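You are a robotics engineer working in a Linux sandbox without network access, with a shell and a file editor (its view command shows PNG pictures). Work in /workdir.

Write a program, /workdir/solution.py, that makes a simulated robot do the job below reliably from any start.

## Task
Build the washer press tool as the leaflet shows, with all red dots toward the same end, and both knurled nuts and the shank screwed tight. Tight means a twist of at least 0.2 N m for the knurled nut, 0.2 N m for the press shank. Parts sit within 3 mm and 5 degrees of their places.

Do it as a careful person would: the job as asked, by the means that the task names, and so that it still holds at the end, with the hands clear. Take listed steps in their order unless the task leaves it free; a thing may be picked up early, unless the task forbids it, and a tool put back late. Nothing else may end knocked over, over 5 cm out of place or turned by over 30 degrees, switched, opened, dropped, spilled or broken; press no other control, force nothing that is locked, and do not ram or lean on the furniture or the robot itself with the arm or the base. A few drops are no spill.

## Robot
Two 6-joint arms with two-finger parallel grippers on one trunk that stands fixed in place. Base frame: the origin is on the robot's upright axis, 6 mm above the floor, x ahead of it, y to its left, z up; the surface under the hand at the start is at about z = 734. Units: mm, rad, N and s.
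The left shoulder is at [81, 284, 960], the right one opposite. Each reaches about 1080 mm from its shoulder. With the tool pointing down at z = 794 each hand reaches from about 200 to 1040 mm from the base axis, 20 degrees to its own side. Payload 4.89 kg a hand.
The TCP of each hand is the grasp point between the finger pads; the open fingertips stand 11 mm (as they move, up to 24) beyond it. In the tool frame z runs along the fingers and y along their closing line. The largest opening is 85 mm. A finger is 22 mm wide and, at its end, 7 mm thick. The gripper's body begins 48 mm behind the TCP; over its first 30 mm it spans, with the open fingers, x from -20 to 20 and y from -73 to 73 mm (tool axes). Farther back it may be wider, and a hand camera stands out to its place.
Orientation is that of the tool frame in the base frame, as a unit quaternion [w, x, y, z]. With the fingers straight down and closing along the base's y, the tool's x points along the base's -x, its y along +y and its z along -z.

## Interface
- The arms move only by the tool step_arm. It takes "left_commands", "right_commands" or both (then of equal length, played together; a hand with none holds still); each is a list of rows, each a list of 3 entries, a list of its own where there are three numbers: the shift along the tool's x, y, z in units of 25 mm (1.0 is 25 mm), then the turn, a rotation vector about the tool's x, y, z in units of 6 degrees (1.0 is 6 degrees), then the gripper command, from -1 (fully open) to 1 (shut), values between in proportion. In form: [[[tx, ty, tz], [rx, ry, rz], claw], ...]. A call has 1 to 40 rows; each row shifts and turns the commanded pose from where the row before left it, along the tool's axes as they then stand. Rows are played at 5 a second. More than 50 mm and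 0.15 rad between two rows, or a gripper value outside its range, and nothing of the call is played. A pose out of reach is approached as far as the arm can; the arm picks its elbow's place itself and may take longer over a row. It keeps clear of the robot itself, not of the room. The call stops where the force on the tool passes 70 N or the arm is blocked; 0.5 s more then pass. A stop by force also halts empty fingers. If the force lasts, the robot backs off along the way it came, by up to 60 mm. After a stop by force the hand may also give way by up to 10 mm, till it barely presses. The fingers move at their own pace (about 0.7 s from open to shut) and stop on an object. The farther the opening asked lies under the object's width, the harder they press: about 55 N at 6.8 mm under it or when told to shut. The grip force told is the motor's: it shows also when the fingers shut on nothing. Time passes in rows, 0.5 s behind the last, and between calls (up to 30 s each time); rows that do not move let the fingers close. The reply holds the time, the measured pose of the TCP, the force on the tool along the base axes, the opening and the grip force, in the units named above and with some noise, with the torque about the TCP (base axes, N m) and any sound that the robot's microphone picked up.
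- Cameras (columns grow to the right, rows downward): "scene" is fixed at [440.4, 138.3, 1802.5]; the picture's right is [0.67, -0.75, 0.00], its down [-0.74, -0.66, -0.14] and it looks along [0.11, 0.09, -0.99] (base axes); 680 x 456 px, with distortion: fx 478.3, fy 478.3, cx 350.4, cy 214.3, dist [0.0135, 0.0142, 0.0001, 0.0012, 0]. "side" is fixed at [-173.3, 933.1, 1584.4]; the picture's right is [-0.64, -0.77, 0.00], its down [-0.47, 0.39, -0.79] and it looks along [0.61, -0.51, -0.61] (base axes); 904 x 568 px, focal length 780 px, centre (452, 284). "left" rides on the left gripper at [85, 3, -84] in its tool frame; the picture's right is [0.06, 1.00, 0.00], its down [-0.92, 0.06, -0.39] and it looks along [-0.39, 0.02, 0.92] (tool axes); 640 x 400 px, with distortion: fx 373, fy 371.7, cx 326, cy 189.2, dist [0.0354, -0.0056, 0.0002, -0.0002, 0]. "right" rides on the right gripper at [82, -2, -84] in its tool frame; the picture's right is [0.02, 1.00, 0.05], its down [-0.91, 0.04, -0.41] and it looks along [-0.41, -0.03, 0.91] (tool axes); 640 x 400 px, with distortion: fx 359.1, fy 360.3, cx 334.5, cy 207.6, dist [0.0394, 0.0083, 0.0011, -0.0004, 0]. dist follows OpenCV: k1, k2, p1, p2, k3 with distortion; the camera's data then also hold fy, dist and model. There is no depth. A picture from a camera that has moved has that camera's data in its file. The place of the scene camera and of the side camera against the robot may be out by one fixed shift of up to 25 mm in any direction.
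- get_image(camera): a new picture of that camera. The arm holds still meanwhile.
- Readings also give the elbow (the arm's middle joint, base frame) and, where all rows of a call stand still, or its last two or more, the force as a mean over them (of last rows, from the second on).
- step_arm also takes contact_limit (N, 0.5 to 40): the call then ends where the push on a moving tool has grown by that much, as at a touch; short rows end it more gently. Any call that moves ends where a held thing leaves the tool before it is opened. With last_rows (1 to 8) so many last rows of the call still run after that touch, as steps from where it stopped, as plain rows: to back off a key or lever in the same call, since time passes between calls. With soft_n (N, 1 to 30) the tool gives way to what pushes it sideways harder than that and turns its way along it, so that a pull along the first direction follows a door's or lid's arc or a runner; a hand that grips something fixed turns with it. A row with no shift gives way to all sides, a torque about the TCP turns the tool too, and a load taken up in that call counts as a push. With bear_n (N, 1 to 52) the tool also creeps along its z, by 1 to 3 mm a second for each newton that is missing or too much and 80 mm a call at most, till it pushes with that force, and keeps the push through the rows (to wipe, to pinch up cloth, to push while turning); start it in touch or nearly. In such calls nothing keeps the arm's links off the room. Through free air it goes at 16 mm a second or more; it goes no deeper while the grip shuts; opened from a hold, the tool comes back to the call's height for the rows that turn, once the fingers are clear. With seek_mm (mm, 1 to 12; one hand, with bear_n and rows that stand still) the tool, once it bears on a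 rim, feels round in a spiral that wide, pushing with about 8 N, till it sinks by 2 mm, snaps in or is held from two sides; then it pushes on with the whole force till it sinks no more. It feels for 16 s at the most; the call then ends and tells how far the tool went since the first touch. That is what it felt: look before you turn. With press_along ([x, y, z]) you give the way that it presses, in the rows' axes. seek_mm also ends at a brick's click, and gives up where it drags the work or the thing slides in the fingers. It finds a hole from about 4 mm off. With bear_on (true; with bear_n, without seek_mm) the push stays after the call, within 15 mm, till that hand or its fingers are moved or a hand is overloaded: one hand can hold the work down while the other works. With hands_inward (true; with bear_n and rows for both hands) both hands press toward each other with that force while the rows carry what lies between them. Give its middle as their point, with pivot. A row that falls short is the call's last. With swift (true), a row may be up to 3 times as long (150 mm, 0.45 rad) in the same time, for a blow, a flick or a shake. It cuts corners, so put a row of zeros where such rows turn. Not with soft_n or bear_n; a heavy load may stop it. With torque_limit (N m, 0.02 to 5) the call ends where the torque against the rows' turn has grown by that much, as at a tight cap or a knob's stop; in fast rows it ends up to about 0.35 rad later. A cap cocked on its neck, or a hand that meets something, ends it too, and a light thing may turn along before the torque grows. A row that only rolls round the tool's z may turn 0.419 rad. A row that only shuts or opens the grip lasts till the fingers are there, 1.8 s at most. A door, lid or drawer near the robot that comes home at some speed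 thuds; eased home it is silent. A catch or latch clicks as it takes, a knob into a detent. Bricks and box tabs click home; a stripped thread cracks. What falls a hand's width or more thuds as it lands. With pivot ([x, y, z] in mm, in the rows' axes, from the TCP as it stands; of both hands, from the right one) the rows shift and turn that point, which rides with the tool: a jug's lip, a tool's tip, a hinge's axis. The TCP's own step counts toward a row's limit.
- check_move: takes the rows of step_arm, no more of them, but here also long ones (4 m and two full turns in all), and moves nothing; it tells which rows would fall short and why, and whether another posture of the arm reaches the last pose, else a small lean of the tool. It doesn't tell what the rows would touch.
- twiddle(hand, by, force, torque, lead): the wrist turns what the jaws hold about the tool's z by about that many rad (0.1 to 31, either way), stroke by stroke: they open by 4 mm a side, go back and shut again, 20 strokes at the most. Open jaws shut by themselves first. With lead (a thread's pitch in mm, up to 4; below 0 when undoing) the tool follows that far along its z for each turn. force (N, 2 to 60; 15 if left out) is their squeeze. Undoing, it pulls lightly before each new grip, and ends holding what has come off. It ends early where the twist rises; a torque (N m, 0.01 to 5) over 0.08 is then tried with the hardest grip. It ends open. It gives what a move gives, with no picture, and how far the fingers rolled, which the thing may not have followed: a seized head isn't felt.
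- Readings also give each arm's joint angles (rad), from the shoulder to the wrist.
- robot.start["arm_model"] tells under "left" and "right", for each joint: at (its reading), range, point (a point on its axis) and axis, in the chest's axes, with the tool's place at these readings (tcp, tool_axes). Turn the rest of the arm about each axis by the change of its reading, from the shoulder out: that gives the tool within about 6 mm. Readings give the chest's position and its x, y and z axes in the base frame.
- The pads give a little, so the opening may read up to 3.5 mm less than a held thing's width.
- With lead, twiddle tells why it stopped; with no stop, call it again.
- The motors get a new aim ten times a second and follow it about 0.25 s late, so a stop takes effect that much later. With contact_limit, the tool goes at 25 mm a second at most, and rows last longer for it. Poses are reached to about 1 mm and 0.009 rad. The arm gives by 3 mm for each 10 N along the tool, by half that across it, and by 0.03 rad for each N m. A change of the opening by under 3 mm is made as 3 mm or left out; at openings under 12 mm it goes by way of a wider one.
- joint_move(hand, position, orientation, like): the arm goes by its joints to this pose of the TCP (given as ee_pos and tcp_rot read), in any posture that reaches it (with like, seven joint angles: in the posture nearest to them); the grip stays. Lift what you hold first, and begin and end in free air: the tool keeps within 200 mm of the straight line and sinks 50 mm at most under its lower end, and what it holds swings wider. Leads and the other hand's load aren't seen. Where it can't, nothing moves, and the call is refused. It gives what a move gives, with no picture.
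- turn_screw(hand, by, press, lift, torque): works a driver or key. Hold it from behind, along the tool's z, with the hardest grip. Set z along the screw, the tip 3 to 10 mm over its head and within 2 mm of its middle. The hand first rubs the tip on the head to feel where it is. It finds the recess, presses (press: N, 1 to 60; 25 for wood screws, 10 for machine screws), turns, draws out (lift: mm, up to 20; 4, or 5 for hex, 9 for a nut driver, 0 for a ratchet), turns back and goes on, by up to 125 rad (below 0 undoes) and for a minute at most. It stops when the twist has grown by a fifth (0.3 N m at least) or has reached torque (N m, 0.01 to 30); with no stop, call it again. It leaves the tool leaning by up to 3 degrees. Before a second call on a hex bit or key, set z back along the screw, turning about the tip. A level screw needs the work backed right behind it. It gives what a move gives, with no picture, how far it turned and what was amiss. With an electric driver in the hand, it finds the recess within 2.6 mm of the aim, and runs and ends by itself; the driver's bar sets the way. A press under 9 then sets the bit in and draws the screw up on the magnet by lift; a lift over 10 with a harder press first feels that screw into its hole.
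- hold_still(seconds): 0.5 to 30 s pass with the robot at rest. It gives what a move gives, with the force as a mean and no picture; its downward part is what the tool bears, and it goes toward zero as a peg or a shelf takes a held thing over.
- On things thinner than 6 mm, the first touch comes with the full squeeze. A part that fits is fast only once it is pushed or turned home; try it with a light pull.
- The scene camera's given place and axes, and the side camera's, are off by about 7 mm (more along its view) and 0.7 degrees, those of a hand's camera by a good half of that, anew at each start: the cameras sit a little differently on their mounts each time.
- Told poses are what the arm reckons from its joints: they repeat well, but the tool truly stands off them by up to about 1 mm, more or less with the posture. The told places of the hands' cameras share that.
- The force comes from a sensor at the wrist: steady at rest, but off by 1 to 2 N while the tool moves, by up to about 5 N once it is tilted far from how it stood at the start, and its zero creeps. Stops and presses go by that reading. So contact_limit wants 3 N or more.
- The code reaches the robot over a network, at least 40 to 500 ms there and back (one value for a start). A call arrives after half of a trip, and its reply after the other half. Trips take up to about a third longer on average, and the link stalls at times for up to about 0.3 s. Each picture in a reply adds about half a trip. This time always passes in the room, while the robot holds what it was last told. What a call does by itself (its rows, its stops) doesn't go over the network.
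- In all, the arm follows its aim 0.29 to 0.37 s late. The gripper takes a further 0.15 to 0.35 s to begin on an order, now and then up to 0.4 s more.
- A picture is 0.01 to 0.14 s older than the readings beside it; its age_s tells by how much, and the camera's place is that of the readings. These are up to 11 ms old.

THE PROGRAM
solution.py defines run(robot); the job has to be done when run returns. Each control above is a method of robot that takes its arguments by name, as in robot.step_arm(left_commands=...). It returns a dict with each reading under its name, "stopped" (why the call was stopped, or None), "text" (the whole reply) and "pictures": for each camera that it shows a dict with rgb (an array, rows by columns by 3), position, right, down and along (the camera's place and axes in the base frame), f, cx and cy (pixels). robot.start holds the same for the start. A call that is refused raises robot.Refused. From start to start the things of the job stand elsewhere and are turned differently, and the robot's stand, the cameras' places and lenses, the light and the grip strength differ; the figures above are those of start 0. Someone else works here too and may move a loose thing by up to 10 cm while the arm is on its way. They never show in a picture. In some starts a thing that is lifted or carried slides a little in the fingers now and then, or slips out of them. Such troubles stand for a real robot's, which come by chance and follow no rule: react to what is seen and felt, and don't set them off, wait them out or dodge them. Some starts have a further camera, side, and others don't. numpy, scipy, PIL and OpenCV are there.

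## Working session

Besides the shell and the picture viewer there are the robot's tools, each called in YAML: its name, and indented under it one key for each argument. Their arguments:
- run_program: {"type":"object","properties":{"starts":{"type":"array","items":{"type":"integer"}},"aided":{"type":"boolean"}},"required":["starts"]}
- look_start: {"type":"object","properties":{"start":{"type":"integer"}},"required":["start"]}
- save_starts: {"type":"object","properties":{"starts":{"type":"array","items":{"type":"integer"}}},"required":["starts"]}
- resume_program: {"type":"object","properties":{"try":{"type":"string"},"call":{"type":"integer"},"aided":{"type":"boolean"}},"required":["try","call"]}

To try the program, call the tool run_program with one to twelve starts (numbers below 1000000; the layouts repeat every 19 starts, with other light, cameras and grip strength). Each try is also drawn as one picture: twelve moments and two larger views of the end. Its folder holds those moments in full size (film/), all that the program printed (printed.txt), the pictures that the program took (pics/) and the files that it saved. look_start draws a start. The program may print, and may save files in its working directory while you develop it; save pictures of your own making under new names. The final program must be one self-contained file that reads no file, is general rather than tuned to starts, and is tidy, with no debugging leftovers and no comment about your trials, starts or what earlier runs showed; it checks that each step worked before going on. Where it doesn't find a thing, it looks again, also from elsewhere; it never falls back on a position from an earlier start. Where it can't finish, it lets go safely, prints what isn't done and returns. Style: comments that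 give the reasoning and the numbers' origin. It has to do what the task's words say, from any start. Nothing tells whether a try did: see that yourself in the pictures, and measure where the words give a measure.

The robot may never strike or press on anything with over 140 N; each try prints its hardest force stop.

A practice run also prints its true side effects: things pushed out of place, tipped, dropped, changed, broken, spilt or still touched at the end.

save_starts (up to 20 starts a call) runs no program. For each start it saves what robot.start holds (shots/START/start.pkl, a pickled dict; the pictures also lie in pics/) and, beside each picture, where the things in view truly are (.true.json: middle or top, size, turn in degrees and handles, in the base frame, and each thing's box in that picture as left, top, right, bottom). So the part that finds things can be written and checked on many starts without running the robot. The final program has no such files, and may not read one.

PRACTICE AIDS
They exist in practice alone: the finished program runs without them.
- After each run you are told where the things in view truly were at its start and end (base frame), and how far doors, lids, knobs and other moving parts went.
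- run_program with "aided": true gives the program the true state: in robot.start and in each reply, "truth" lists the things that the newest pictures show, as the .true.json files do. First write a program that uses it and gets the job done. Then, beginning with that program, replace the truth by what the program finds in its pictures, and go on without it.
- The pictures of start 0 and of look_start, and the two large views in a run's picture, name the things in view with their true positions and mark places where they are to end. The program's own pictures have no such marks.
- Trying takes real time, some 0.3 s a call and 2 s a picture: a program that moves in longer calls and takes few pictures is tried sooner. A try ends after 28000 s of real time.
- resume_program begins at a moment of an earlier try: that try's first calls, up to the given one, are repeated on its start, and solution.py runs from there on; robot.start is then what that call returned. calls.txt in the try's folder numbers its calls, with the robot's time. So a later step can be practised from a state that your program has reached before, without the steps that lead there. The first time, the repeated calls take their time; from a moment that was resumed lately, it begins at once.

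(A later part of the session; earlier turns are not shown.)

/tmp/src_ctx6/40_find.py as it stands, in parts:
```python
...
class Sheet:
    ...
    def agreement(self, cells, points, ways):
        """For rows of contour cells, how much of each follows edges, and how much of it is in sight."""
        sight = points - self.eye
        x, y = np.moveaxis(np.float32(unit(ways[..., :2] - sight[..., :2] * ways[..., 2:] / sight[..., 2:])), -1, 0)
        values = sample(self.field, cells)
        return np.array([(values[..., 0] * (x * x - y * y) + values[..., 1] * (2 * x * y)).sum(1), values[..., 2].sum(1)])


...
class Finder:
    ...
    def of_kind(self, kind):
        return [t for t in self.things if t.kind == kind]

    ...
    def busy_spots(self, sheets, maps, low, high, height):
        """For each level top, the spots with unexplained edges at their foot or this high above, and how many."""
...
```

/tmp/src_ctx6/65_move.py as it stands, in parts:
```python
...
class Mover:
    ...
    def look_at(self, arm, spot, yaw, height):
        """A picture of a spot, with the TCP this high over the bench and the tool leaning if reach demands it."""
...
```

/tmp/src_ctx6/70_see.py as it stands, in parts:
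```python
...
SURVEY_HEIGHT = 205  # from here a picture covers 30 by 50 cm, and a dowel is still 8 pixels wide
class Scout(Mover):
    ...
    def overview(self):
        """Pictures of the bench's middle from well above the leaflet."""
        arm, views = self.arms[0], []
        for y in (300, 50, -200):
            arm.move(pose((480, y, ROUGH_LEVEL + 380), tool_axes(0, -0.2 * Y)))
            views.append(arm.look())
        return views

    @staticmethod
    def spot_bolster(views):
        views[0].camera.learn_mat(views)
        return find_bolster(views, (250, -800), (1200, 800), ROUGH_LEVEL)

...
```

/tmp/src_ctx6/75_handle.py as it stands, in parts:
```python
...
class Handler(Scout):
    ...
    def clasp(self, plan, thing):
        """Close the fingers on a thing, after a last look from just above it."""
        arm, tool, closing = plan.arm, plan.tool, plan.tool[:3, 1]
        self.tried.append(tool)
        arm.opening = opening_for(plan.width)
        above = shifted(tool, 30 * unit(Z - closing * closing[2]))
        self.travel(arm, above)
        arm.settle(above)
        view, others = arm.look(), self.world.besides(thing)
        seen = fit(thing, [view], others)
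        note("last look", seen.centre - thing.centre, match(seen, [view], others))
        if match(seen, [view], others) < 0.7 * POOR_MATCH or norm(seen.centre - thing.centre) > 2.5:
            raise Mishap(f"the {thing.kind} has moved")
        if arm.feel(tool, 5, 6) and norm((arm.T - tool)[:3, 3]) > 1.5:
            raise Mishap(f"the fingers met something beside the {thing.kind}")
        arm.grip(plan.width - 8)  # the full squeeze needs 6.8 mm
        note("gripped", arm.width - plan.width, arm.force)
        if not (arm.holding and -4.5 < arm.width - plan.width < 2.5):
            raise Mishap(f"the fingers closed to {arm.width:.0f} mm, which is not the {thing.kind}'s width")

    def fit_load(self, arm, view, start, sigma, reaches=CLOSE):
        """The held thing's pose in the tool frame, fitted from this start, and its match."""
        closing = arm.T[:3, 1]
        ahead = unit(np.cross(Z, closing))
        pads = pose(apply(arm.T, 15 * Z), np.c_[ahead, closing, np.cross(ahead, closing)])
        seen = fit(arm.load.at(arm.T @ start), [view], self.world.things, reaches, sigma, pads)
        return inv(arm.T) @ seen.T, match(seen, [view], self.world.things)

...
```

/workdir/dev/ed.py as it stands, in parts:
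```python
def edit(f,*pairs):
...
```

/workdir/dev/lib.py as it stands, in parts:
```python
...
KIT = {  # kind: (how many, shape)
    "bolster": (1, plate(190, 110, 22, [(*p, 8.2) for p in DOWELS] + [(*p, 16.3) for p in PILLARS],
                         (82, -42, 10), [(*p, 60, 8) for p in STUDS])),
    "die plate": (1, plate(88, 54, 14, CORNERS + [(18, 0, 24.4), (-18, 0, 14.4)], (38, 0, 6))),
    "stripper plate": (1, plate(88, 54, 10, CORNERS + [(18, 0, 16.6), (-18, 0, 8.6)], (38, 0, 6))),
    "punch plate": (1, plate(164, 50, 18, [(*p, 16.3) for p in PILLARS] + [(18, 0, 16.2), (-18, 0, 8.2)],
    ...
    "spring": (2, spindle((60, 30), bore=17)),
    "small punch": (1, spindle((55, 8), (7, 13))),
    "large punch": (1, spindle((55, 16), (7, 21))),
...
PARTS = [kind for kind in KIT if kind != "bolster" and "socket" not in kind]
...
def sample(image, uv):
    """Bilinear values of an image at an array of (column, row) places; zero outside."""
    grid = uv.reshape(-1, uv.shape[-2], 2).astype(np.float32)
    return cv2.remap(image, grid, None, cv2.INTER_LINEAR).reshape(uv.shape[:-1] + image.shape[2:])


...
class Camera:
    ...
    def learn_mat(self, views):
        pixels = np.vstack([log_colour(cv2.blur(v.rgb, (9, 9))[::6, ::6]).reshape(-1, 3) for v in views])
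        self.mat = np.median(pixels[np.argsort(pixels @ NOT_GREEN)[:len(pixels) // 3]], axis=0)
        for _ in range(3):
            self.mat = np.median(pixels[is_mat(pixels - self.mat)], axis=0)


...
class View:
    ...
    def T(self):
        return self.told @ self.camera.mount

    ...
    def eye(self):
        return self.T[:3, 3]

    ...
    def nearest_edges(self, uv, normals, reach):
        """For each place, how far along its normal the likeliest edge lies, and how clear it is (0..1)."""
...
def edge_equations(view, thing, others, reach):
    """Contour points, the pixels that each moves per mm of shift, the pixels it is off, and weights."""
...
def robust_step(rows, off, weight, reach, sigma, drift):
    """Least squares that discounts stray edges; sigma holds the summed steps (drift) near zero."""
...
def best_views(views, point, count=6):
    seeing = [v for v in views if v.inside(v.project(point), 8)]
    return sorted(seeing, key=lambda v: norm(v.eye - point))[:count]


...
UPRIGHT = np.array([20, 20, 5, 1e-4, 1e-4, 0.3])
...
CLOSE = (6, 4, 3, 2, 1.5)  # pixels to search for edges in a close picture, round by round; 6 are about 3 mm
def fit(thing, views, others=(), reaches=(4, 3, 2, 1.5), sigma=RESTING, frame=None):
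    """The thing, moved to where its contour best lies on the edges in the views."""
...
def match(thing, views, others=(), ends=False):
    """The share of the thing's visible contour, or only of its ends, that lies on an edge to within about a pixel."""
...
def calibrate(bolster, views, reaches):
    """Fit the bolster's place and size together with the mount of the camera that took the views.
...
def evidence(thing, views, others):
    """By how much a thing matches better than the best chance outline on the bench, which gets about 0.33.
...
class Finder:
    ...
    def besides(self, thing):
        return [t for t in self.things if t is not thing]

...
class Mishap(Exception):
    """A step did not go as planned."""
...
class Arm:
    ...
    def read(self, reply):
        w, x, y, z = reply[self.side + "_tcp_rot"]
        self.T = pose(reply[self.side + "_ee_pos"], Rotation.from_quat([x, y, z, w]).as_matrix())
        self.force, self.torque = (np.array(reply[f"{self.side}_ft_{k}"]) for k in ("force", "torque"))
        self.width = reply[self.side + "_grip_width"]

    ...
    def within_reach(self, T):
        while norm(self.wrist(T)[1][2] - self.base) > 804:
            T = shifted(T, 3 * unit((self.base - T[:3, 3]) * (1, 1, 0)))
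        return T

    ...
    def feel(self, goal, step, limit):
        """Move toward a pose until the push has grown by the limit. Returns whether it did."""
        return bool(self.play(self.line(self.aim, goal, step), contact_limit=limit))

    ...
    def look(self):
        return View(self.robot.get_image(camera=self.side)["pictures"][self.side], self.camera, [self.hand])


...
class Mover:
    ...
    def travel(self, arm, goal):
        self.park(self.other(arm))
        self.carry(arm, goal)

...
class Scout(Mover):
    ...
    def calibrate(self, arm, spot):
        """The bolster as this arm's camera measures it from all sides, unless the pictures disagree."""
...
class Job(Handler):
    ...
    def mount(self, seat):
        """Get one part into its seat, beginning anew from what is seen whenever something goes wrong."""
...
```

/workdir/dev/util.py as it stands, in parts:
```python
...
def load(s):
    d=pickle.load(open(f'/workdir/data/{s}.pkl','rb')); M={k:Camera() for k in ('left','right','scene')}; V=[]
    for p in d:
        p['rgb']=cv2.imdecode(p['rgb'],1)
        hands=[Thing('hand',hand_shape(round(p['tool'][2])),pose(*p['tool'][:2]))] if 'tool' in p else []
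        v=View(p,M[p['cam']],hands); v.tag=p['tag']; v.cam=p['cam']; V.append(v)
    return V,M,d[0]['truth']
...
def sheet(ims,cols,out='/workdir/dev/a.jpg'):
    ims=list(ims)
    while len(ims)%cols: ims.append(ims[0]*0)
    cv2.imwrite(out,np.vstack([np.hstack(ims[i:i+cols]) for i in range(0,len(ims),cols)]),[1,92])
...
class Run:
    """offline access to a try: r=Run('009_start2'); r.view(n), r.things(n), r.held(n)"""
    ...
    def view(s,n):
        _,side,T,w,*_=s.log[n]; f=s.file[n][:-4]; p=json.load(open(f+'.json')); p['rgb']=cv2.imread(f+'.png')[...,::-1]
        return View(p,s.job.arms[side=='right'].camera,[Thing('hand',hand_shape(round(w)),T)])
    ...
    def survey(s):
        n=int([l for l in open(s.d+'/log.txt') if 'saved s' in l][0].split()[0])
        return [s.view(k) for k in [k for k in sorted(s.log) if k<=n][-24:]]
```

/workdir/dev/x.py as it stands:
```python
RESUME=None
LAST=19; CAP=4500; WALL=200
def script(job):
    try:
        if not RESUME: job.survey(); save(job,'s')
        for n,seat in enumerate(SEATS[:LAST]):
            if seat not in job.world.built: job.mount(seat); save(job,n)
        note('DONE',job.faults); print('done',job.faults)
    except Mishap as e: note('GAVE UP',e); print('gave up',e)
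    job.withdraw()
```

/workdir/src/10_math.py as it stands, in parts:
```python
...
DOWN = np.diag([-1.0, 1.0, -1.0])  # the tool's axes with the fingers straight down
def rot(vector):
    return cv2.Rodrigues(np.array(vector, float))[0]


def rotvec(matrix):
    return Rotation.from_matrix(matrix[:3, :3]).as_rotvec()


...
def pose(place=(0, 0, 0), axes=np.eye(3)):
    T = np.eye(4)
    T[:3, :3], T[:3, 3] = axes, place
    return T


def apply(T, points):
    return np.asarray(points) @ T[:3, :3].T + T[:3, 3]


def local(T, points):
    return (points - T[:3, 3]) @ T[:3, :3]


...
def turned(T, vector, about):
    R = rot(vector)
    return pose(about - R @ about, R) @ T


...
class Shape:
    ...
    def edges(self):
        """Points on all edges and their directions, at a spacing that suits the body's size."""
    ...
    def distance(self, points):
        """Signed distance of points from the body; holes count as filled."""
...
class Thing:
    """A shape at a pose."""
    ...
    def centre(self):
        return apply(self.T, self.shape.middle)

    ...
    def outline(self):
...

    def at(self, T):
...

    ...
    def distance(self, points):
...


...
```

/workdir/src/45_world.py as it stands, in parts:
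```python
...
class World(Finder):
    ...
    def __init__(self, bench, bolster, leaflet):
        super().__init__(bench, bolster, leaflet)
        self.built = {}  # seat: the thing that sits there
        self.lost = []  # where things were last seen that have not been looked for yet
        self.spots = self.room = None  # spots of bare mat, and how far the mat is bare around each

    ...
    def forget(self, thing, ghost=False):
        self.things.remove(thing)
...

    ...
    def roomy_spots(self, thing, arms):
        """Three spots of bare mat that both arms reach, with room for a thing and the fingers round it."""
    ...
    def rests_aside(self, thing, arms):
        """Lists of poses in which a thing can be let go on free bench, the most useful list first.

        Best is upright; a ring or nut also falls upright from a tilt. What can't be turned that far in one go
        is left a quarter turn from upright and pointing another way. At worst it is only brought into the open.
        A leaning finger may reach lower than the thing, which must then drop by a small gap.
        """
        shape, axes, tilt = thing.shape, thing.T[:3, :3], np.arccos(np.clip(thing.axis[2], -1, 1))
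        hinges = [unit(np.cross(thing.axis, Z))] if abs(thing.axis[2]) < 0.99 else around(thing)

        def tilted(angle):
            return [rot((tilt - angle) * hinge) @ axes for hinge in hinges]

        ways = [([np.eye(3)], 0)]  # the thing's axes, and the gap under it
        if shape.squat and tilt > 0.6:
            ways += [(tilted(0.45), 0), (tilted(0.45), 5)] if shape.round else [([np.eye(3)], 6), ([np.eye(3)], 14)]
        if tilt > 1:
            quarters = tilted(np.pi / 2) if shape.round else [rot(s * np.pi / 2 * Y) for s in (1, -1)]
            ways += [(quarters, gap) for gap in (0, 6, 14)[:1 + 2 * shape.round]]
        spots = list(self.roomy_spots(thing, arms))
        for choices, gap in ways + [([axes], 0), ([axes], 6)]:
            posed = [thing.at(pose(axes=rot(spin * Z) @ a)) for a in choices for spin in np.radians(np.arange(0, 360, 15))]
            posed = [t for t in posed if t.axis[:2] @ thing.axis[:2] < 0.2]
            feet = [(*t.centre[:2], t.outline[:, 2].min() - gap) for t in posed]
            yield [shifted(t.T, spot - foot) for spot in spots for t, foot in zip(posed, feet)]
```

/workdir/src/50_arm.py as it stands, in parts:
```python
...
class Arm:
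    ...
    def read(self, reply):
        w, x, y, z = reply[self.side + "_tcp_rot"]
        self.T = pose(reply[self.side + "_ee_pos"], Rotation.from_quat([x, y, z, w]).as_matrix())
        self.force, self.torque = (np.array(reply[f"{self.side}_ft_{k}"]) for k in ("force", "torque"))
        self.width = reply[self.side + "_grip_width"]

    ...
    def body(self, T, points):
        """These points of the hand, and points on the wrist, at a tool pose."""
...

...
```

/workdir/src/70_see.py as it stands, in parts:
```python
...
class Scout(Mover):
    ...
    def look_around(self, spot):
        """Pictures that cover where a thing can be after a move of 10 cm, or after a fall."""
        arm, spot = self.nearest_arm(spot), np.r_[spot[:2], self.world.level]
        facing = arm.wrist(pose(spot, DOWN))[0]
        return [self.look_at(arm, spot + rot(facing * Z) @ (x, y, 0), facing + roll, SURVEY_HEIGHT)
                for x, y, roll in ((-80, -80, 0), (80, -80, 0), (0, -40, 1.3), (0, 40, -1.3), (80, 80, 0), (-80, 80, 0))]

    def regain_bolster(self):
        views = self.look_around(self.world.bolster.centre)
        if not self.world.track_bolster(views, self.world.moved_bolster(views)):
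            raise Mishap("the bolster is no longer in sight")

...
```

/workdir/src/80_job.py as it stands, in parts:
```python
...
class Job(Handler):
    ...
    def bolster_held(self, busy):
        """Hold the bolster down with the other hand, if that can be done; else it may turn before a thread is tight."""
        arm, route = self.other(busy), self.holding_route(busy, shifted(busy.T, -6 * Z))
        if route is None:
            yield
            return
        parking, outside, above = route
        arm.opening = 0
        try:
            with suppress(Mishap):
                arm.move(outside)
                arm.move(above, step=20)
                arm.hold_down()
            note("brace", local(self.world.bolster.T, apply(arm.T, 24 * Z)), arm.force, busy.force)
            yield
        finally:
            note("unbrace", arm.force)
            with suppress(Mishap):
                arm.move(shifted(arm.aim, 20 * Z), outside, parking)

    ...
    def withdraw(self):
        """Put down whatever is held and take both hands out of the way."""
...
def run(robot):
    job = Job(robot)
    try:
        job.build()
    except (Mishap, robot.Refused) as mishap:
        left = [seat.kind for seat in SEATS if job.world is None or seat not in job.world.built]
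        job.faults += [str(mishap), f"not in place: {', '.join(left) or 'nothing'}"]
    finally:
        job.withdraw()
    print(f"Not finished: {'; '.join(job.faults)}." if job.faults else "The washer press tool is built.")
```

View /workdir/dev/a.jpg

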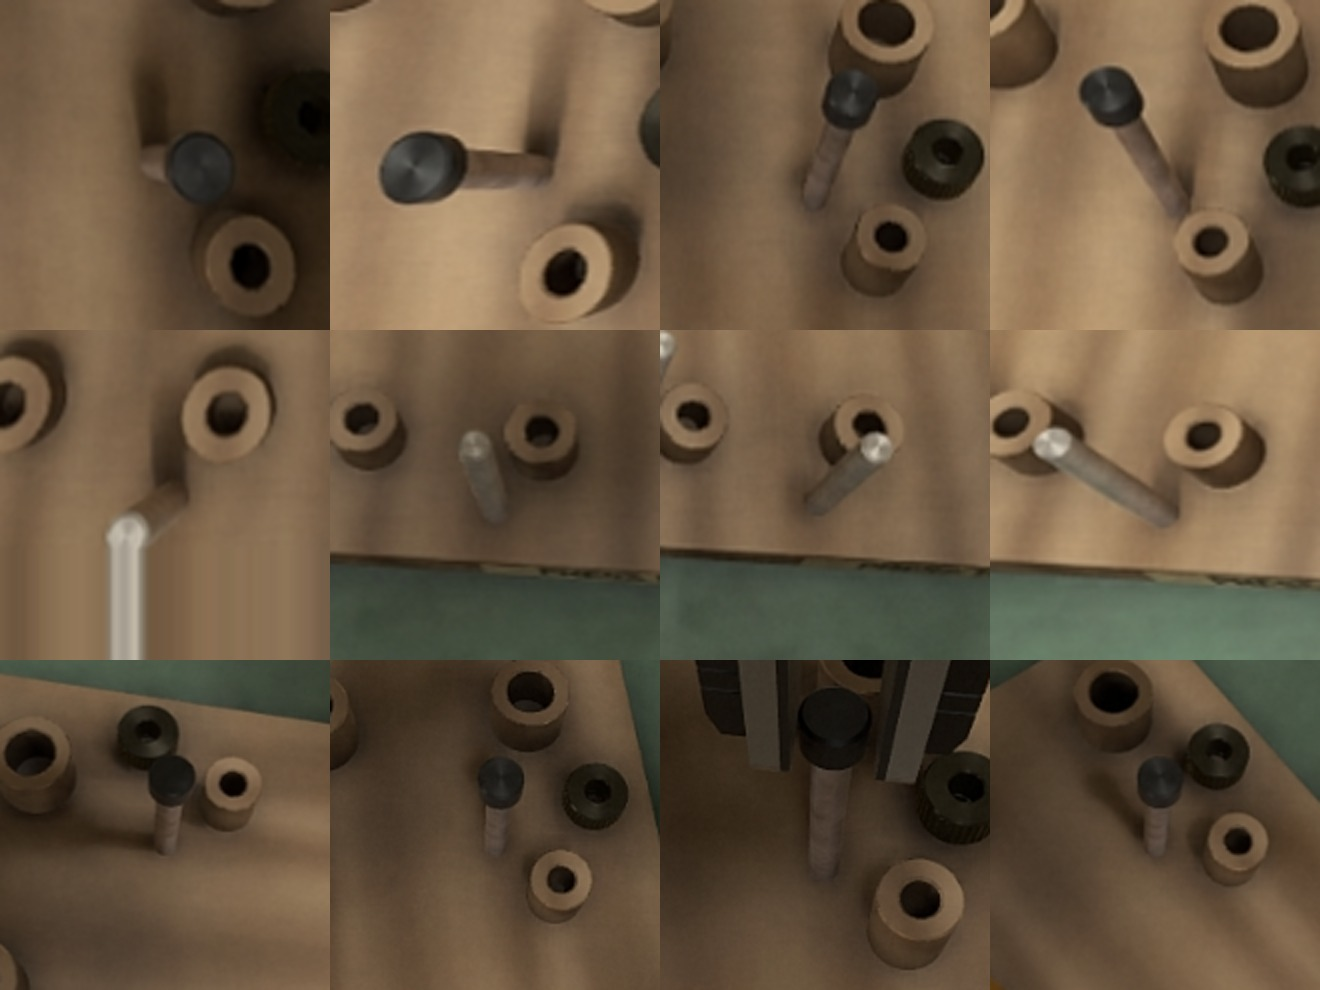

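```bash
cd /workdir/dev && cat > t.py <<'EOF'
from util import *
r=Run('021_start60','s'); W=r.W; V=r.survey()
others=[t for t in W.things if not(t.kind=='dowel' and t.centre[0]>700)]
def rep(t):
    vs=best_views(V,t.centre); O=[o for o in others if norm(o.centre-t.centre)>3]; t=fit(t,vs,O,CLOSE,UPRIGHT); print(t.kind,t.centre.round(1),'match %.2f'%match(t,vs,O),end=': ')
    for v in vs:
        p,uv,n,w=v.outline(t,O)
        if len(p):
            off,cl=v.nearest_edges(uv,n,2); print('%s %.2f/%.2f'%('r' if v.camera is r.job.arms[1].camera else 'l',w@cl/w.sum(),np.sqrt((w*cl)@off**2/(w@cl))),end='  ')
    print()
rep(Thing('small punch',W.shapes['small punch'],pose((758,-312.5,743.5))))
rep(Thing('dowel',W.shapes['dowel'],pose((758,-312.5,743.5))))
rep(Thing('dowel',W.shapes['dowel'],pose((575,-261,743.5))))
for t in others:
    if t.kind in KIT: rep(t)
for a in r.job.arms:
    vs=[v for v in V if v.camera is a.camera]
    g=[]
    for v in vs:
        uv=np.random.rand(400,2)*(560,300)+(40,20); an=np.random.rand(400)*6.3
        off,cl=v.nearest_edges(uv,np.c_[np.cos(an),np.sin(an)],2); g.append(cl)
    print(a.side,a.camera.mount[:3,3],np.percentile(np.concatenate(g),[25,50,75,90]),np.mean([v.rgb.mean() for v in vs]))
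EOF
OMP_NUM_THREADS=1 timeout 300 python3 t.py
```

```text
small punch [ 758.6 -313.3  772.6] match 0.43: r 0.88/0.64  r 0.76/1.73  r 0.84/0.69  r 0.85/1.64  r 0.83/1.35  r 0.92/0.86  
dowel [ 758.9 -312.7  765. ] match 0.42: r 0.67/0.86  r 0.59/1.25  r 0.77/1.03  r 0.81/1.35  r 0.73/1.26  r 0.82/0.61  
dowel [ 574.  -260.6  765.2] match 0.36: r 0.59/1.62  r 0.83/0.88  r 0.81/0.56  r 0.64/1.72  r 0.82/1.94  
bolster [689.6  70.8 760.1] match 0.53: r 0.94/0.82  l 0.81/1.46  r 0.93/0.51  l 0.90/1.42  l 0.56/1.39  r 0.93/1.33  
stripper plate [604.7 239.6 755.5] match 0.73: l 0.91/0.72  l 0.92/0.82  l 0.91/0.70  l 0.95/0.49  l 0.88/0.58  l 0.95/0.78  
punch plate [720.2 310.8 762.9] match 0.72: l 0.84/0.47  l 0.92/0.75  l 0.81/0.72  l 0.87/0.49  l 0.90/0.58  l 0.90/0.46  
die plate [593.8 350.6 757.5] match 0.68: l 0.90/0.42  l 0.85/0.56  l 0.91/0.84  l 0.85/0.72  l 0.84/0.61  l 0.86/0.76  
backing plate [541.5 448.  738.5] match 0.66: l 0.85/0.78  l 0.82/0.68  l 0.93/0.69  l 0.85/0.85  l 0.84/0.73  l 0.91/0.66  
small ring [ 855.1 -127.1  737.7] match 0.66: r 0.97/0.60  r 0.98/0.66  r 0.98/1.25  r 0.98/0.48  r 0.98/0.86  
spring [818.2 -73.9 759.7] match 0.62: r 0.97/0.89  r 0.98/0.83  r 0.95/1.52  r 0.97/0.78  r 0.98/0.57  l 0.96/0.93  
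large ring [ 881.2 -274.1  737.4] match 0.60: r 0.97/0.36  r 0.97/1.28  r 0.97/1.05  r 0.98/0.61  r 0.98/1.23  
spring [ 729.2 -236.   771.4] match 0.56: r 0.96/0.99  r 0.89/1.51  r 0.97/0.54  r 0.98/1.14  r 0.98/1.18  r 0.98/0.79  
dowel socket [ 861.4 -342.6  740.3] match 0.51: r 0.85/0.99  r 0.92/1.07  r 0.93/1.45  r 0.95/1.17  r 0.88/1.16  r 0.88/1.00  
nut [ 776.9 -346.8  749.8] match 0.52: r 0.91/0.99  r 0.82/1.11  r 0.96/1.06  r 0.97/0.66  r 0.80/1.28  r 0.94/1.34  
pillar socket [ 793.4 -246.8  754.5] match 0.51: r 0.94/0.64  r 0.79/1.51  r 0.91/1.39  r 0.90/0.52  r 0.94/1.11  r 0.93/1.14  
pillar [ 804.2 -227.   797.2] match 0.50: r 0.76/1.40  r 0.80/0.64  r 0.79/1.66  r 0.71/0.48  r 0.85/0.53  r 0.86/1.01  
dowel socket [ 585.3 -221.3  749.4] match 0.52: r 0.95/0.67  r 0.89/1.47  r 0.89/0.57  r 0.83/1.17  r 0.91/1.15  r 0.83/1.08  
large socket [ 809.6 -321.   753.2] match 0.49: r 0.94/0.41  r 0.86/1.55  r 0.82/0.56  r 0.84/1.42  r 0.86/1.25  r 0.82/0.95  
small socket [ 743.2 -335.3  753.1] match 0.49: r 0.91/0.67  r 0.77/1.53  r 0.88/0.64  r 0.85/1.50  r 0.94/1.31  r 0.93/1.05  
strip guide [535.1 237.3 754.4] match 0.72: l 0.94/0.52  l 0.91/0.53  l 0.95/0.53  l 0.96/0.98  l 0.93/0.69  l 0.95/0.95  
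strip guide [485.8 232.5 754.3] match 0.67: l 0.93/0.45  l 0.79/0.81  l 0.94/0.80  
pillar [ 754.6 -184.5  796. ] match 0.46: r 0.89/1.24  r 0.79/1.24  r 0.86/0.60  r 0.85/0.55  r 0.67/1.93  r 0.83/1.46  
pillar socket [ 781.9 -187.9  755.1] match 0.49: r 0.91/0.44  r 0.93/1.05  r 0.78/0.90  r 0.87/1.19  r 0.85/1.43  r 0.81/1.10  
nut [ 593.9 -269.1  749.1] match 0.46: r 0.92/1.12  r 0.83/1.38  r 0.84/0.87  r 0.67/1.22  r 0.92/1.21  r 0.89/1.18  
shank [ 667.5 -423.   743.4] match 0.55: r 0.93/0.96  r 0.88/0.98  r 0.89/0.91  r 0.89/0.67  r 0.80/1.23  
large punch [890.8 257.9 750. ] match 0.52: l 0.96/0.18  l 0.95/0.37  l 0.96/0.69  r 0.97/1.71  l 0.96/0.18  l 0.97/0.33  
dowel [ 588.5 -205.2  765.1] match 0.44: r 0.85/1.65  r 0.42/1.16  r 0.76/1.22  r 0.61/1.67  r 0.84/0.65  r 0.88/0.45  
left [ 4.16  1.36 -5.83] [0.02 0.04 0.11 0.56] 87.85163856336806
right [3.24 1.06 0.33] [0.02 0.05 0.11 0.32] 82.55679535590276
```

```bash
cd /workdir/dev && cat > t.py <<'EOF'
from util import *
import sys
for name in sys.argv[1:]:
  r=Run(name,'s'); W=r.W; V=r.survey(); print(name)
  things=[t for t in W.things if t.kind in KIT and evidence(t,best_views(V,t.centre),W.things)>.115]
  for v in V:
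    E=[edge_equations(v,t,W.things,3) for t in things]; pts,sl,off,w=map(np.concatenate,zip(*E))
    if len(pts)<100: continue
    rows=sl[:,:2]; st=robust_step(rows,off,w,3,np.array([5,5.]),np.zeros(2))
    m=lambda o:(w*np.exp(-(o/1.2)**2)).sum()/w.sum()
    own=sl@v.T[:3,:3]; r6=np.c_[-own,-np.cross(local(v.T,pts),own)]; s6=robust_step(r6,off,w,3,np.array([3,3,3,.01,.01,.01]),np.zeros(6))
    print('r' if v.camera is r.job.arms[1].camera else 'l',v.eye.round(),len(pts),st.round(2),'%.2f -> %.2f -> %.2f'%(m(off),m(off-rows@st),m(off-r6@s6)),(s6*[1,1,1,57,57,57]).round(2))
EOF
OMP_NUM_THREADS=1 timeout 300 python3 t.py 021_start60 021_start44; sed -n 55,75p ../runs/021_start60/calls.txt | cut -c1-150; python3 -c "
import json,glob
for f in sorted(glob.glob('/workdir/runs/021_start60/pics/*right.json'))[9:22]:
    j=json.load(open(f)); print(f[-14:],j.get('age_s'),j['position'])"
```

```text
021_start60
r [ 437.  -48. 1013.] 692 [-0.24  0.65] 0.48 -> 0.52 -> 0.64 [-0.97  0.44 -0.59  0.12  0.11  0.28]
r [ 569.  -24. 1013.] 939 [0.04 0.32] 0.59 -> 0.60 -> 0.74 [ 0.19  0.77 -0.45  0.19 -0.05  0.3 ]
r [ 702.    0. 1014.] 626 [ 0.3  -0.51] 0.57 -> 0.65 -> 0.79 [ 1.16  0.78  0.31  0.27 -0.16  0.19]
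r [ 728. -137. 1013.] 1029 [ 0.57 -0.32] 0.54 -> 0.61 -> 0.76 [ 0.68  0.91  0.    0.19 -0.11  0.33]
r [ 595. -162. 1013.] 1159 [0.28 0.24] 0.58 -> 0.61 -> 0.77 [ 0.43  0.39 -0.2   0.06 -0.09  0.31]
r [ 462. -186. 1014.] 424 [-0.17  0.8 ] 0.52 -> 0.62 -> 0.75 [-0.89  0.77 -0.13  0.09  0.08  0.31]
r [ 488. -324. 1013.] 490 [-0.82  0.72] 0.55 -> 0.70 -> 0.80 [ 0.13 -0.46 -0.31 -0.12 -0.1   0.32]
r [ 620. -299. 1013.] 959 [-0.39  0.23] 0.68 -> 0.72 -> 0.77 [ 0.43 -0.2  -0.06 -0.09 -0.1   0.23]
r [ 753. -274. 1013.] 966 [-0.01 -0.29] 0.66 -> 0.69 -> 0.74 [ 0.23  0.07 -0.35 -0.   -0.03  0.26]
r [ 779. -413. 1014.] 552 [-1.14 -0.98] 0.40 -> 0.75 -> 0.76 [0.22 2.07 0.02 0.18 0.02 0.05]
r [ 645. -437. 1013.] 832 [-1.37 -0.06] 0.42 -> 0.65 -> 0.71 [-0.7   1.68 -1.71  0.13 -0.09  0.01]
r [ 513. -461. 1013.] 319 [-1.84  0.49] 0.35 -> 0.59 -> 0.69 [-1.46  0.21 -1.52 -0.04 -0.02  0.2 ]
l [ 407.   91. 1025.] 938 [-0.2   0.33] 0.67 -> 0.69 -> 0.77 [-0.63 -0.41  0.32  0.02  0.1   0.3 ]
l [ 540.  116. 1024.] 1151 [-0.07 -0.13] 0.67 -> 0.68 -> 0.76 [ 0.19 -0.16  0.19  0.07 -0.02  0.23]
l [ 672.  140. 1025.] 467 [ 0.1 -0.1] 0.58 -> 0.58 -> 0.74 [ 0.09  0.11 -0.29  0.06 -0.06  0.22]
l [ 646.  278. 1025.] 373 [-0.05  0.12] 0.72 -> 0.73 -> 0.73 [ 0.77  0.33  0.16  0.1  -0.2   0.13]
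l [ 514.  253. 1025.] 1289 [-0.11 -0.11] 0.72 -> 0.73 -> 0.77 [ 0.25 -0.05  0.02  0.   -0.07  0.23]
l [ 381.  228. 1025.] 1195 [-0.16  0.09] 0.80 -> 0.81 -> 0.83 [ 0.12  0.13 -0.09  0.01 -0.02  0.17]
l [ 355.  366. 1025.] 1021 [0.54 0.56] 0.66 -> 0.76 -> 0.78 [-0.3   0.6  -0.39  0.15  0.    0.14]
l [ 488.  391. 1026.] 1012 [0.26 0.1 ] 0.76 -> 0.79 -> 0.81 [ 0.35  0.76  0.08  0.15 -0.1   0.14]
l [ 621.  416. 1025.] 260 [0.38 0.07] 0.75 -> 0.83 -> 0.85 [ 0.29  1.62  0.72  0.4  -0.1   0.07]
l [ 595.  553. 1025.] 120 [ 1.03 -0.23] 0.57 -> 0.91 -> 0.92 [ 0.19 -0.36  0.23 -0.03 -0.07  0.21]
l [ 462.  528. 1025.] 640 [ 0.87 -0.1 ] 0.66 -> 0.84 -> 0.87 [ 0.35  0.32  0.24  0.15 -0.07  0.11]
l [ 330.  504. 1025.] 550 [0.65 0.52] 0.66 -> 0.77 -> 0.77 [-0.86  0.12 -1.24  0.07  0.12  0.1 ]
021_start44
r [ 434. -118. 1029.] 1180 [-0.16 -0.21] 0.62 -> 0.63 -> 0.73 [ 1.37  0.65  0.29  0.13 -0.22 -0.21]
r [ 566. -149. 1029.] 1121 [-0.03  0.05] 0.59 -> 0.59 -> 0.74 [ 0.35  0.92  0.53  0.22 -0.08 -0.29]
r [ 697. -180. 1029.] 503 [-0.19  0.55] 0.52 -> 0.57 -> 0.77 [ 0.36  2.19  1.07  0.47 -0.07 -0.29]
r [ 664. -317. 1029.] 761 [-0.26  0.34] 0.64 -> 0.68 -> 0.76 [-1.06  0.54 -0.04  0.1   0.19 -0.21]
r [ 533. -286. 1029.] 1310 [0.12 0.02] 0.70 -> 0.70 -> 0.82 [-0.54  0.97 -0.27  0.21  0.08 -0.2 ]
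r [ 402. -254. 1029.] 1019 [-0.06 -0.43] 0.69 -> 0.73 -> 0.82 [-0.54  1.23 -0.58  0.24  0.13 -0.19]
r [ 369. -390. 1029.] 1079 [ 0.52 -0.23] 0.74 -> 0.79 -> 0.86 [-0.81  1.64 -0.44  0.34  0.1  -0.18]
r [ 501. -421. 1029.] 1175 [0.12 0.01] 0.79 -> 0.80 -> 0.84 [-0.42  0.84 -0.04  0.15  0.07 -0.15]
r [ 632. -453. 1029.] 641 [0.11 0.18] 0.76 -> 0.77 -> 0.81 [-0.67  0.1  -0.21 -0.01  0.12 -0.16]
r [ 599. -589. 1029.] 426 [0.49 0.29] 0.71 -> 0.79 -> 0.82 [ 0.99 -0.68 -0.82 -0.16 -0.25 -0.18]
r [ 468. -558. 1029.] 697 [ 0.69 -0.13] 0.64 -> 0.75 -> 0.79 [-0.28  0.77 -0.32  0.19  0.04 -0.19]
r [ 337. -526. 1029.] 615 [ 0.77 -0.52] 0.63 -> 0.77 -> 0.80 [-0.47  0.99 -0.14  0.23  0.11 -0.18]
l [ 463.   20. 1034.] 990 [-0.09 -0.45] 0.72 -> 0.76 -> 0.82 [ 0.78 -0.2  -0.3  -0.1  -0.1  -0.19]
l [ 594.  -11. 1034.] 1396 [0.09 0.12] 0.75 -> 0.75 -> 0.83 [ 0.6   1.41 -0.68  0.2  -0.15 -0.21]
l [ 713.  -35. 1030.] 671 [0.03 0.1 ] 0.81 -> 0.81 -> 0.88 [ 0.06  1.97 -0.25  0.32 -0.04 -0.17]
l [ 758.   93. 1034.] 670 [-0.03 -0.05] 0.89 -> 0.90 -> 0.91 [-0.03  0.35 -0.27  0.05  0.04 -0.07]
l [ 627.  125. 1033.] 1286 [ 0.05 -0.11] 0.81 -> 0.82 -> 0.87 [ 1.16  0.87 -0.43  0.16 -0.19 -0.19]
l [ 495.  157. 1034.] 911 [-0.07 -0.1 ] 0.86 -> 0.87 -> 0.90 [ 1.07  0.72 -0.24  0.12 -0.2  -0.17]
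l [ 528.  293. 1034.] 710 [-0.2   0.11] 0.85 -> 0.86 -> 0.88 [ 0.81  0.49  0.03  0.09 -0.16 -0.08]
l [ 660.  261. 1033.] 906 [-0.25  0.13] 0.78 -> 0.82 -> 0.83 [ 0.04  0.55 -0.23  0.09  0.01 -0.09]
l [ 791.  230. 1034.] 467 [-0.22  0.12] 0.84 -> 0.89 -> 0.90 [ 0.06  0.33  0.02  0.04 -0.   -0.06]
l [ 824.  366. 1033.] 126 [-0.36  0.13] 0.81 -> 0.92 -> 0.93 [-0.76 -0.35  0.05 -0.1   0.1  -0.04]
l [ 693.  397. 1034.] 375 [-0.3   0.01] 0.84 -> 0.88 -> 0.89 [ 0.97  1.01 -0.26  0.17 -0.09 -0.05]
l [ 562.  428. 1033.] 286 [-0.27 -0.74] 0.69 -> 0.85 -> 0.87 [ 0.71  1.9  -1.04  0.31  0.09  0.07]
55 93.8 s step_arm
56 93.9 s get_image
57 95.8 s step_arm
58 95.9 s get_image
59 97.9 s step_arm
60 98.0 s get_image
61 100.0 s step_arm
62 100.1 s get_image
63 102.1 s step_arm
64 102.2 s get_image
65 105.1 s step_arm
66 109.0 s step_arm
67 109.2 s get_image
68 111.1 s step_arm
69 111.2 s get_image
70 113.2 s step_arm
71 113.3 s get_image
72 115.2 s step_arm
73 115.3 s get_image
74 117.3 s step_arm
75 117.4 s get_image
051_right.json 0.098 [628.5, 24.0, 976.8]
053_right.json 0.096 [436.8, -51.7, 1013.2]
056_right.json 0.093 [569.2, -27.4, 1013.3]
058_right.json 0.081 [701.6, -3.1, 1013.7]
060_right.json 0.102 [727.3, -140.5, 1013.6]
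063_right.json 0.076 [594.3, -165.1, 1013.4]
065_right.json 0.104 [461.8, -189.4, 1013.7]
067_right.json 0.075 [487.5, -327.0, 1013.5]
070_right.json 0.096 [620.0, -302.6, 1013.6]
072_right.json 0.083 [752.8, -277.9, 1013.6]
074_right.json 0.091 [778.3, -416.3, 1013.8]
077_right.json 0.098 [645.1, -440.1, 1013.0]
079_right.json 0.073 [512.3, -464.6, 1012.9]
```

```bash
cd /workdir/dev && cat > t.py <<'EOF'
from util import *
import sys
for name in sys.argv[1:]:
  r=Run(name,'s'); W=r.W; V=r.survey(); print(name,end=' ')
  ks=sorted(r.log); C=[r.view(k) for k in ks[:18]]
  things=[t for t in W.things if t.kind in KIT and evidence(t,best_views(V,t.centre),W.things)>.115]
  def score():
    o=[]
    for a in r.job.arms:
      vs=[v for v in V if v.camera is a.camera]; m=[]
      for t in things:
        b=best_views(vs,t.centre)
        if len(b)>3: O=W.besides(t); m.append(match(fit(t,b,O,CLOSE[1:],UPRIGHT),b,O))
      o.append(np.mean(m))
    return np.round(o,2)
  print(score(),end=' -> ')
  for a in r.job.arms:
    b=W.bolster.at(W.bolster.T); m0=a.camera.mount.copy()
    vs=[v for v in C if v.camera is a.camera]+best_views([v for v in V if v.camera is a.camera],b.centre)
    q=calibrate(b,vs,(4,3,3,2,2,1.5)); print('%.2f'%q,np.degrees(rotvec(inv(m0)@a.camera.mount)),end=' ')
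  print(score(),flush=True)
EOF
(OMP_NUM_THREADS=1 timeout 500 python3 t.py 021_start{60,44,49,50,57,58} > /tmp/a.txt 2>&1 & OMP_NUM_THREADS=1 timeout 500 python3 t.py 021_start{59,66,67,71,73,75} > /tmp/b.txt 2>&1; wait; cat /tmp/a.txt /tmp/b.txt)
```

```text
021_start60 [0.71 0.54] -> 0.94 [ 0.01 -0.06  0.11] 0.96 [-0.01 -0.14  0.44] [0.74 0.73]
021_start44 [0.77 0.62] -> 0.95 [ 0.01  0.04 -0.1 ] 0.95 [ 0.05  0.12 -0.22] [0.78 0.69]
021_start49 [0.81 0.67] -> 0.95 [ 0.09  0.03 -0.06] 0.95 [ 0.02  0.05 -0.17] [0.82 0.72]
021_start50 [0.83 0.69] -> 0.94 [-0.02  0.02 -0.05] 0.95 [ 0.02  0.1  -0.16] [0.83 0.75]
021_start57 [0.64 0.7 ] -> 0.93 [ 0.04  0.14 -0.31] 0.95 [ 0.03  0.09 -0.18] [0.73 0.76]
021_start58 [0.78 0.73] -> 0.93 [ 0.    0.03 -0.03] 0.97 [-0.03  0.02 -0.04] [0.78 0.73]
021_start59 [0.74 0.71] -> 0.95 [-0.03  0.08 -0.17] 0.96 [-0.01 -0.03  0.12] [0.8  0.74]
021_start66 [0.77 0.72] -> 0.95 [-0.03 -0.02 -0.04] 0.95 [-0.01  0.04 -0.01] [0.77 0.72]
021_start67 [0.75 0.59] -> 0.94 [-0.03  0.09 -0.1 ] 0.95 [-0.07 -0.16  0.34] [0.76 0.74]
021_start71 [0.68 0.54] -> 0.93 [-0.03  0.01  0.13] 0.96 [-0.09 -0.11  0.47] [0.71 0.75]
021_start73 [0.8  0.73] -> 0.96 [ 0.01 -0.02 -0.01] 0.96 [-0.04  0.05 -0.04] [0.8  0.73]
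021_start75 [0.81 0.69] -> 0.94 [-0.02 -0.03  0.09] 0.96 [ 0.01  0.07 -0.15] [0.82 0.75]
```

```bash
cd /workdir && cat > dev/e.py <<'EOF'
from ed import edit
edit('src/70_see.py',
'''            views.append(arm.look())
        arm.camera.learn_mat(views)
        bolster = find''',
'''            views.append(arm.look())
        # From above its middle, a turn of the mount about the tool's z looks just like a turn of the bolster.
        for x, y in ((40, 130), (-80, 130), (-80, -130), (40, -130)):
            self.travel(arm, arm.within_reach(pose(spot + facing @ (x, -arm.sign * y, 190), facing @ DOWN)))
            views.append(arm.look())
        arm.camera.learn_mat(views)
        bolster = find''')
edit('src/75_handle.py',
'''            raise Mishap(f"the fingers met something beside''',
'''            self.world.lost.append(thing.centre)
            raise Mishap(f"the fingers met something beside''',
'''            raise Mishap(f"the fingers closed to''',
'''            if thing.kind in PARTS:
                self.world.forget(thing, ghost=True)
            raise Mishap(f"the fingers closed to''')
edit('src/45_world.py',
'# where things were last seen that have not been looked for yet','# where something went missing or was felt, and has not been looked for yet')
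EOF
cd dev && python3 e.py && sed -i 's/^LAST=.*/LAST=19; CAP=4500; WALL=190/' x.py && ./build.sh sol dev/wrap.py dev/x.py
grep -h "calib\|saved s" ../runs/021_*/log.txt
```

```text
89 140 saved s cpu 243.09 wall min 13.66
89 153 saved s cpu 66.65 wall min 7.1
89 162 saved s cpu 58.08 wall min 6.72
89 132 saved s cpu 71.39 wall min 7.36
89 151 saved s cpu 59.27 wall min 6.05
89 151 saved s cpu 60.79 wall min 6.89
89 132 saved s cpu 346.81 wall min 14.4
89 141 saved s cpu 63.78 wall min 6.98
89 161 saved s cpu 194.52 wall min 12.73
89 169 saved s cpu 237.18 wall min 13.8
89 136 saved s cpu 60.62 wall min 6.79
89 127 saved s cpu 72.76 wall min 7.6
```

```bash
cd /workdir && cat > src/05_head.py <<'EOF'
"""Build the washer press tool on its bolster, in the order of the leaflet.

The hand cameras are calibrated on the bolster and then look over the bench. Parts are found and
measured by fitting their outlines to the edges in the pictures. Each is measured again before it
is gripped, in the fingers together with the bolster, and in its seat; it is lowered by feel. The
nuts and the shank are screwed tight while the other hand holds the bolster down. Whatever goes
wrong raises a Mishap, and the step begins anew from what is then seen.
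"""

EOF
cat > dev/build.sh <<'EOF'
#!/bin/bash
# concatenates src/ into dev/lib.py (and solution.py with "sol" + extra files, or "final" without the notes)
cd /workdir
python3 - <<'P'
import glob
parts=[open(f).read().strip('\n') for f in sorted(glob.glob('src/*.py'))]
open('dev/lib.py','w').write(parts[0]+'\n\n'+'\n\n\n'.join(parts[1:])+'\n')
P
if [ "$1" = sol ]; then shift; cat dev/lib.py "$@" > solution.py; fi
grep -v -E '^\s*note\(' dev/lib.py > dev/final.py
if [ "$1" = final ]; then cp dev/final.py solution.py; fi
python3 -m py_compile solution.py dev/lib.py dev/final.py
EOF
dev/build.sh && awk 'length>120{print FNR": "length}' dev/final.py | tr '\n' ' '; wc dev/final.py; cat > dev/lint.py <<'EOF'
import ast,re,collections,builtins
s=open('/workdir/dev/final.py').read(); t=ast.parse(s)
words=collections.Counter([n.id for n in ast.walk(t) if isinstance(n,ast.Name) and isinstance(n.ctx,ast.Load)]+[n.attr for n in ast.walk(t) if isinstance(n,ast.Attribute) and isinstance(n.ctx,ast.Load)])
for n in ast.walk(t):
    if isinstance(n,(ast.FunctionDef,ast.ClassDef)) and not words[n.name] and n.name[:2]!='__': print('unused',n.name)
    if isinstance(n,ast.alias) and not words[n.asname or n.name]: print('unused import',n.name)
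    if isinstance(n,ast.Attribute) and isinstance(n.ctx,ast.Store) and not words[n.attr]: print('unused attr',n.attr)
    if isinstance(n,ast.FunctionDef):
        L={m.id for m in ast.walk(n) if isinstance(m,ast.Name) and isinstance(m.ctx,ast.Load)}
        for v in {m.id for m in ast.walk(n) if isinstance(m,ast.Name) and isinstance(m.ctx,ast.Store)}|{a.arg for a in n.args.args}:
            if v not in L and v!='_': print('unused local',n.name,v)
for n in t.body:
    if isinstance(n,ast.Assign):
        for m in ast.walk(n.targets[0]):
            if isinstance(m,ast.Name) and not words[m.id]: print('unused const',m.id)
D={m.id for m in ast.walk(t) if isinstance(m,ast.Name) and isinstance(m.ctx,ast.Store)}|{m.arg for m in ast.walk(t) if isinstance(m,ast.arg)}|{m.name for m in ast.walk(t) if isinstance(m,(ast.FunctionDef,ast.ClassDef,ast.ExceptHandler))}|{m.asname or m.name for m in ast.walk(t) if isinstance(m,ast.alias)}|set(dir(builtins))
print('undefined',{m.id for m in ast.walk(t) if isinstance(m,ast.Name)}-D)
EOF
python3 dev/lint.py; awk 'length>120' dev/final.py
```

```text
552: 121 665: 122 731: 121 812: 123 848: 132 994: 121 1045: 123 1192: 124 1339: 127 1484: 126 1594: 121 1612: 124 1717: 122 2022: 122 2025: 125   2100  13980 107705 dev/final.py
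unused run
unused attr torque
undefined set()
        found.append((table[a:b, c:d].sum(), pose(seed + cell * middle, rot(angle * Z)), cell * (b - a), cell * (d - c)))
        return np.array([(values[..., 0] * (x * x - y * y) + values[..., 1] * (2 * x * y)).sum(1), values[..., 2].sum(1)])
    return any(p.distance(np.vstack([q.centre, apply(q.T, q.shape.edges[0])])).min() < -2.5 for p, q in ((a, b), (b, a)))
        spots, busy = map(np.concatenate, zip(*self.busy_spots(sheets, [sheet.busy() for sheet in sheets], low, high, 20)))
        anchor = shape.middle if shape.size.max() < 1.9 * shape.size.min() else np.zeros(3) if shape.round else shape.circles[0, :3]
        turns = [self.bolster.at(turned(self.bolster.T, a * Z, self.bolster.centre)) for a in np.arange(-1.6, 1.6, 0.03)]
            posed = [thing.at(pose(axes=rot(spin * Z) @ a)) for a in choices for spin in np.radians(np.arange(0, 360, 15))]
            self.aim = pose(self.T[:3, 3] + np.clip(self.aim[:3, 3] - self.T[:3, 3], -0.6, 0.6), rot(turn) @ self.T[:3, :3])
                tool = partial(pinch, apply(thing.T, point), up=up, width=width, lean=lean, below=depth * deepest, aside=aside)
        return min((leaflet.distance(arm.body(T, points)).min() for leaflet in self.world.of_kind("leaflet")), default=np.inf)
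                for x, y, roll in ((-80, -80, 0), (80, -80, 0), (0, -40, 1.3), (0, 40, -1.3), (80, 80, 0), (-80, 80, 0))]
        """The loose parts of a kind. If none is known: look closely at all that is unexplained, then at the whole bench."""
                best = max((self.fit_load(arm, view, start, sigma, (10,) + CLOSE) for start in tries), key=lambda f: f[1])
                rolled, twist = twiddle(31, force=30, torque=TWIST)  # a lighter squeeze may slip before the twist is felt
                # It was no passing snag if a fresh grip gets it little farther. Well past the thread's end, something slips.
```

```bash
cd /workdir && cat > dev/e.py <<'EOF'
from ed import edit
edit('src/35_bench.py',
'''        found.append((table[a:b, c:d].sum(), pose(seed + cell * middle, rot(angle * Z)), cell * (b - a), cell * (d - c)))''',
'''        T = pose(seed + cell * middle, rot(angle * Z))
        found.append((table[a:b, c:d].sum(), T, cell * (b - a), cell * (d - c)))''')
edit('src/40_find.py',
'''        values = sample(self.field, cells)
        return np.array([(values[..., 0] * (x * x - y * y) + values[..., 1] * (2 * x * y)).sum(1), values[..., 2].sum(1)])''',
'''        cos, sin, weight = np.moveaxis(sample(self.field, cells), -1, 0)
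        return np.array([(cos * (x * x - y * y) + sin * (2 * x * y)).sum(1), weight.sum(1)])''',
'''    return any(p.distance(np.vstack([q.centre, apply(q.T, q.shape.edges[0])])).min() < -2.5 for p, q in ((a, b), (b, a)))''',
'''    return any(p.distance(np.vstack([q.centre, q.outline])).min() < -2.5 for p, q in ((a, b), (b, a)))''',
'''        spots, busy = map(np.concatenate, zip(*self.busy_spots(sheets, [sheet.busy() for sheet in sheets], low, high, 20)))''',
'''        maps = [sheet.busy() for sheet in sheets]
        spots, busy = map(np.concatenate, zip(*self.busy_spots(sheets, maps, low, high, 20)))''',
'''        anchor = shape.middle if shape.size.max() < 1.9 * shape.size.min() else np.zeros(3) if shape.round else shape.circles[0, :3]''',
'''        end = np.zeros(3) if shape.round else shape.circles[0, :3]
        anchor = shape.middle if shape.size.max() < 1.9 * shape.size.min() else end''')
edit('src/45_world.py',
'''        turns = [self.bolster.at(turned(self.bolster.T, a * Z, self.bolster.centre)) for a in np.arange(-1.6, 1.6, 0.03)]''',
'''        turns = [self.bolster.at(self.bolster.T @ pose(axes=rot(a * Z))) for a in np.arange(-1.6, 1.6, 0.03)]''',
'''        spots = list(self.roomy_spots(thing, arms))''',
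'''        spots, spins = list(self.roomy_spots(thing, arms)), np.radians(np.arange(0, 360, 15))''',
'''for spin in np.radians(np.arange(0, 360, 15))]''','''for spin in spins]''')
edit('src/50_arm.py',
'''            self.aim = pose(self.T[:3, 3] + np.clip(self.aim[:3, 3] - self.T[:3, 3], -0.6, 0.6), rot(turn) @ self.T[:3, :3])''',
'''            shift = np.clip((self.aim - self.T)[:3, 3], -0.6, 0.6)
            self.aim = pose(self.T[:3, 3] + shift, rot(turn) @ self.T[:3, :3])''',
'''        self.force, self.torque = (np.array(reply[f"{self.side}_ft_{k}"]) for k in ("force", "torque"))
        self.width = reply[self.side + "_grip_width"]''',
'''        self.force, self.width = np.array(reply[self.side + "_ft_force"]), reply[self.side + "_grip_width"]''')
edit('src/60_plan.py',
'''                tool = partial(pinch, apply(thing.T, point), up=up, width=width, lean=lean, below=depth * deepest, aside=aside)''',
'''                tool = partial(pinch, apply(thing.T, point), up=up, width=width, lean=lean,
                               below=depth * deepest, aside=aside)''')
edit('src/65_move.py',
'''        return min((leaflet.distance(arm.body(T, points)).min() for leaflet in self.world.of_kind("leaflet")), default=np.inf)''',
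'''        return min((t.distance(arm.body(T, points)).min() for t in self.world.of_kind("leaflet")), default=np.inf)''')
edit('src/70_see.py',
('''        return [self.look_at(arm, spot + rot(facing * Z) @ (x, y, 0)''','    def regain_bolster'),
'''        stations = (-80, -80, 0), (80, -80, 0), (0, -40, 1.3), (0, 40, -1.3), (80, 80, 0), (-80, 80, 0)
        return [self.look_at(arm, spot + rot(facing * Z) @ (x, y, 0), facing + roll, SURVEY_HEIGHT)
                for x, y, roll in stations]

''',
'If none is known: look closely at all that is unexplained, then at the whole bench.','If none is known, look closely at what is unexplained, then everywhere.')
edit('src/75_handle.py',
'''                best = max((self.fit_load(arm, view, start, sigma, (10,) + CLOSE) for start in tries), key=lambda f: f[1])''',
'''                fits = [self.fit_load(arm, view, start, sigma, (10,) + CLOSE) for start in tries]
                best = max(fits, key=lambda f: f[1])''')
edit('src/80_job.py',
'# a lighter squeeze may slip before the twist is felt','# a lighter squeeze may slip unnoticed',
"# It was no passing snag if a fresh grip gets it little farther. Well past the thread's end, something slips.",
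"# It was no passing snag if a fresh grip gets it little farther. Past the thread's end, something slips.",
'''    except (Mishap, robot.Refused) as mishap:
        left =''','''    except Exception as mishap:  # whatever it was, the hands must let go and the rest be told
        left =''',
'''    finally:
        job.withdraw()
    print''','''    job.withdraw()
    print''')
EOF
cd dev && python3 e.py && ./build.sh sol dev/wrap.py dev/x.py && python3 lint.py; awk 'length>120' final.py
```

```text
unused run
undefined set()
```

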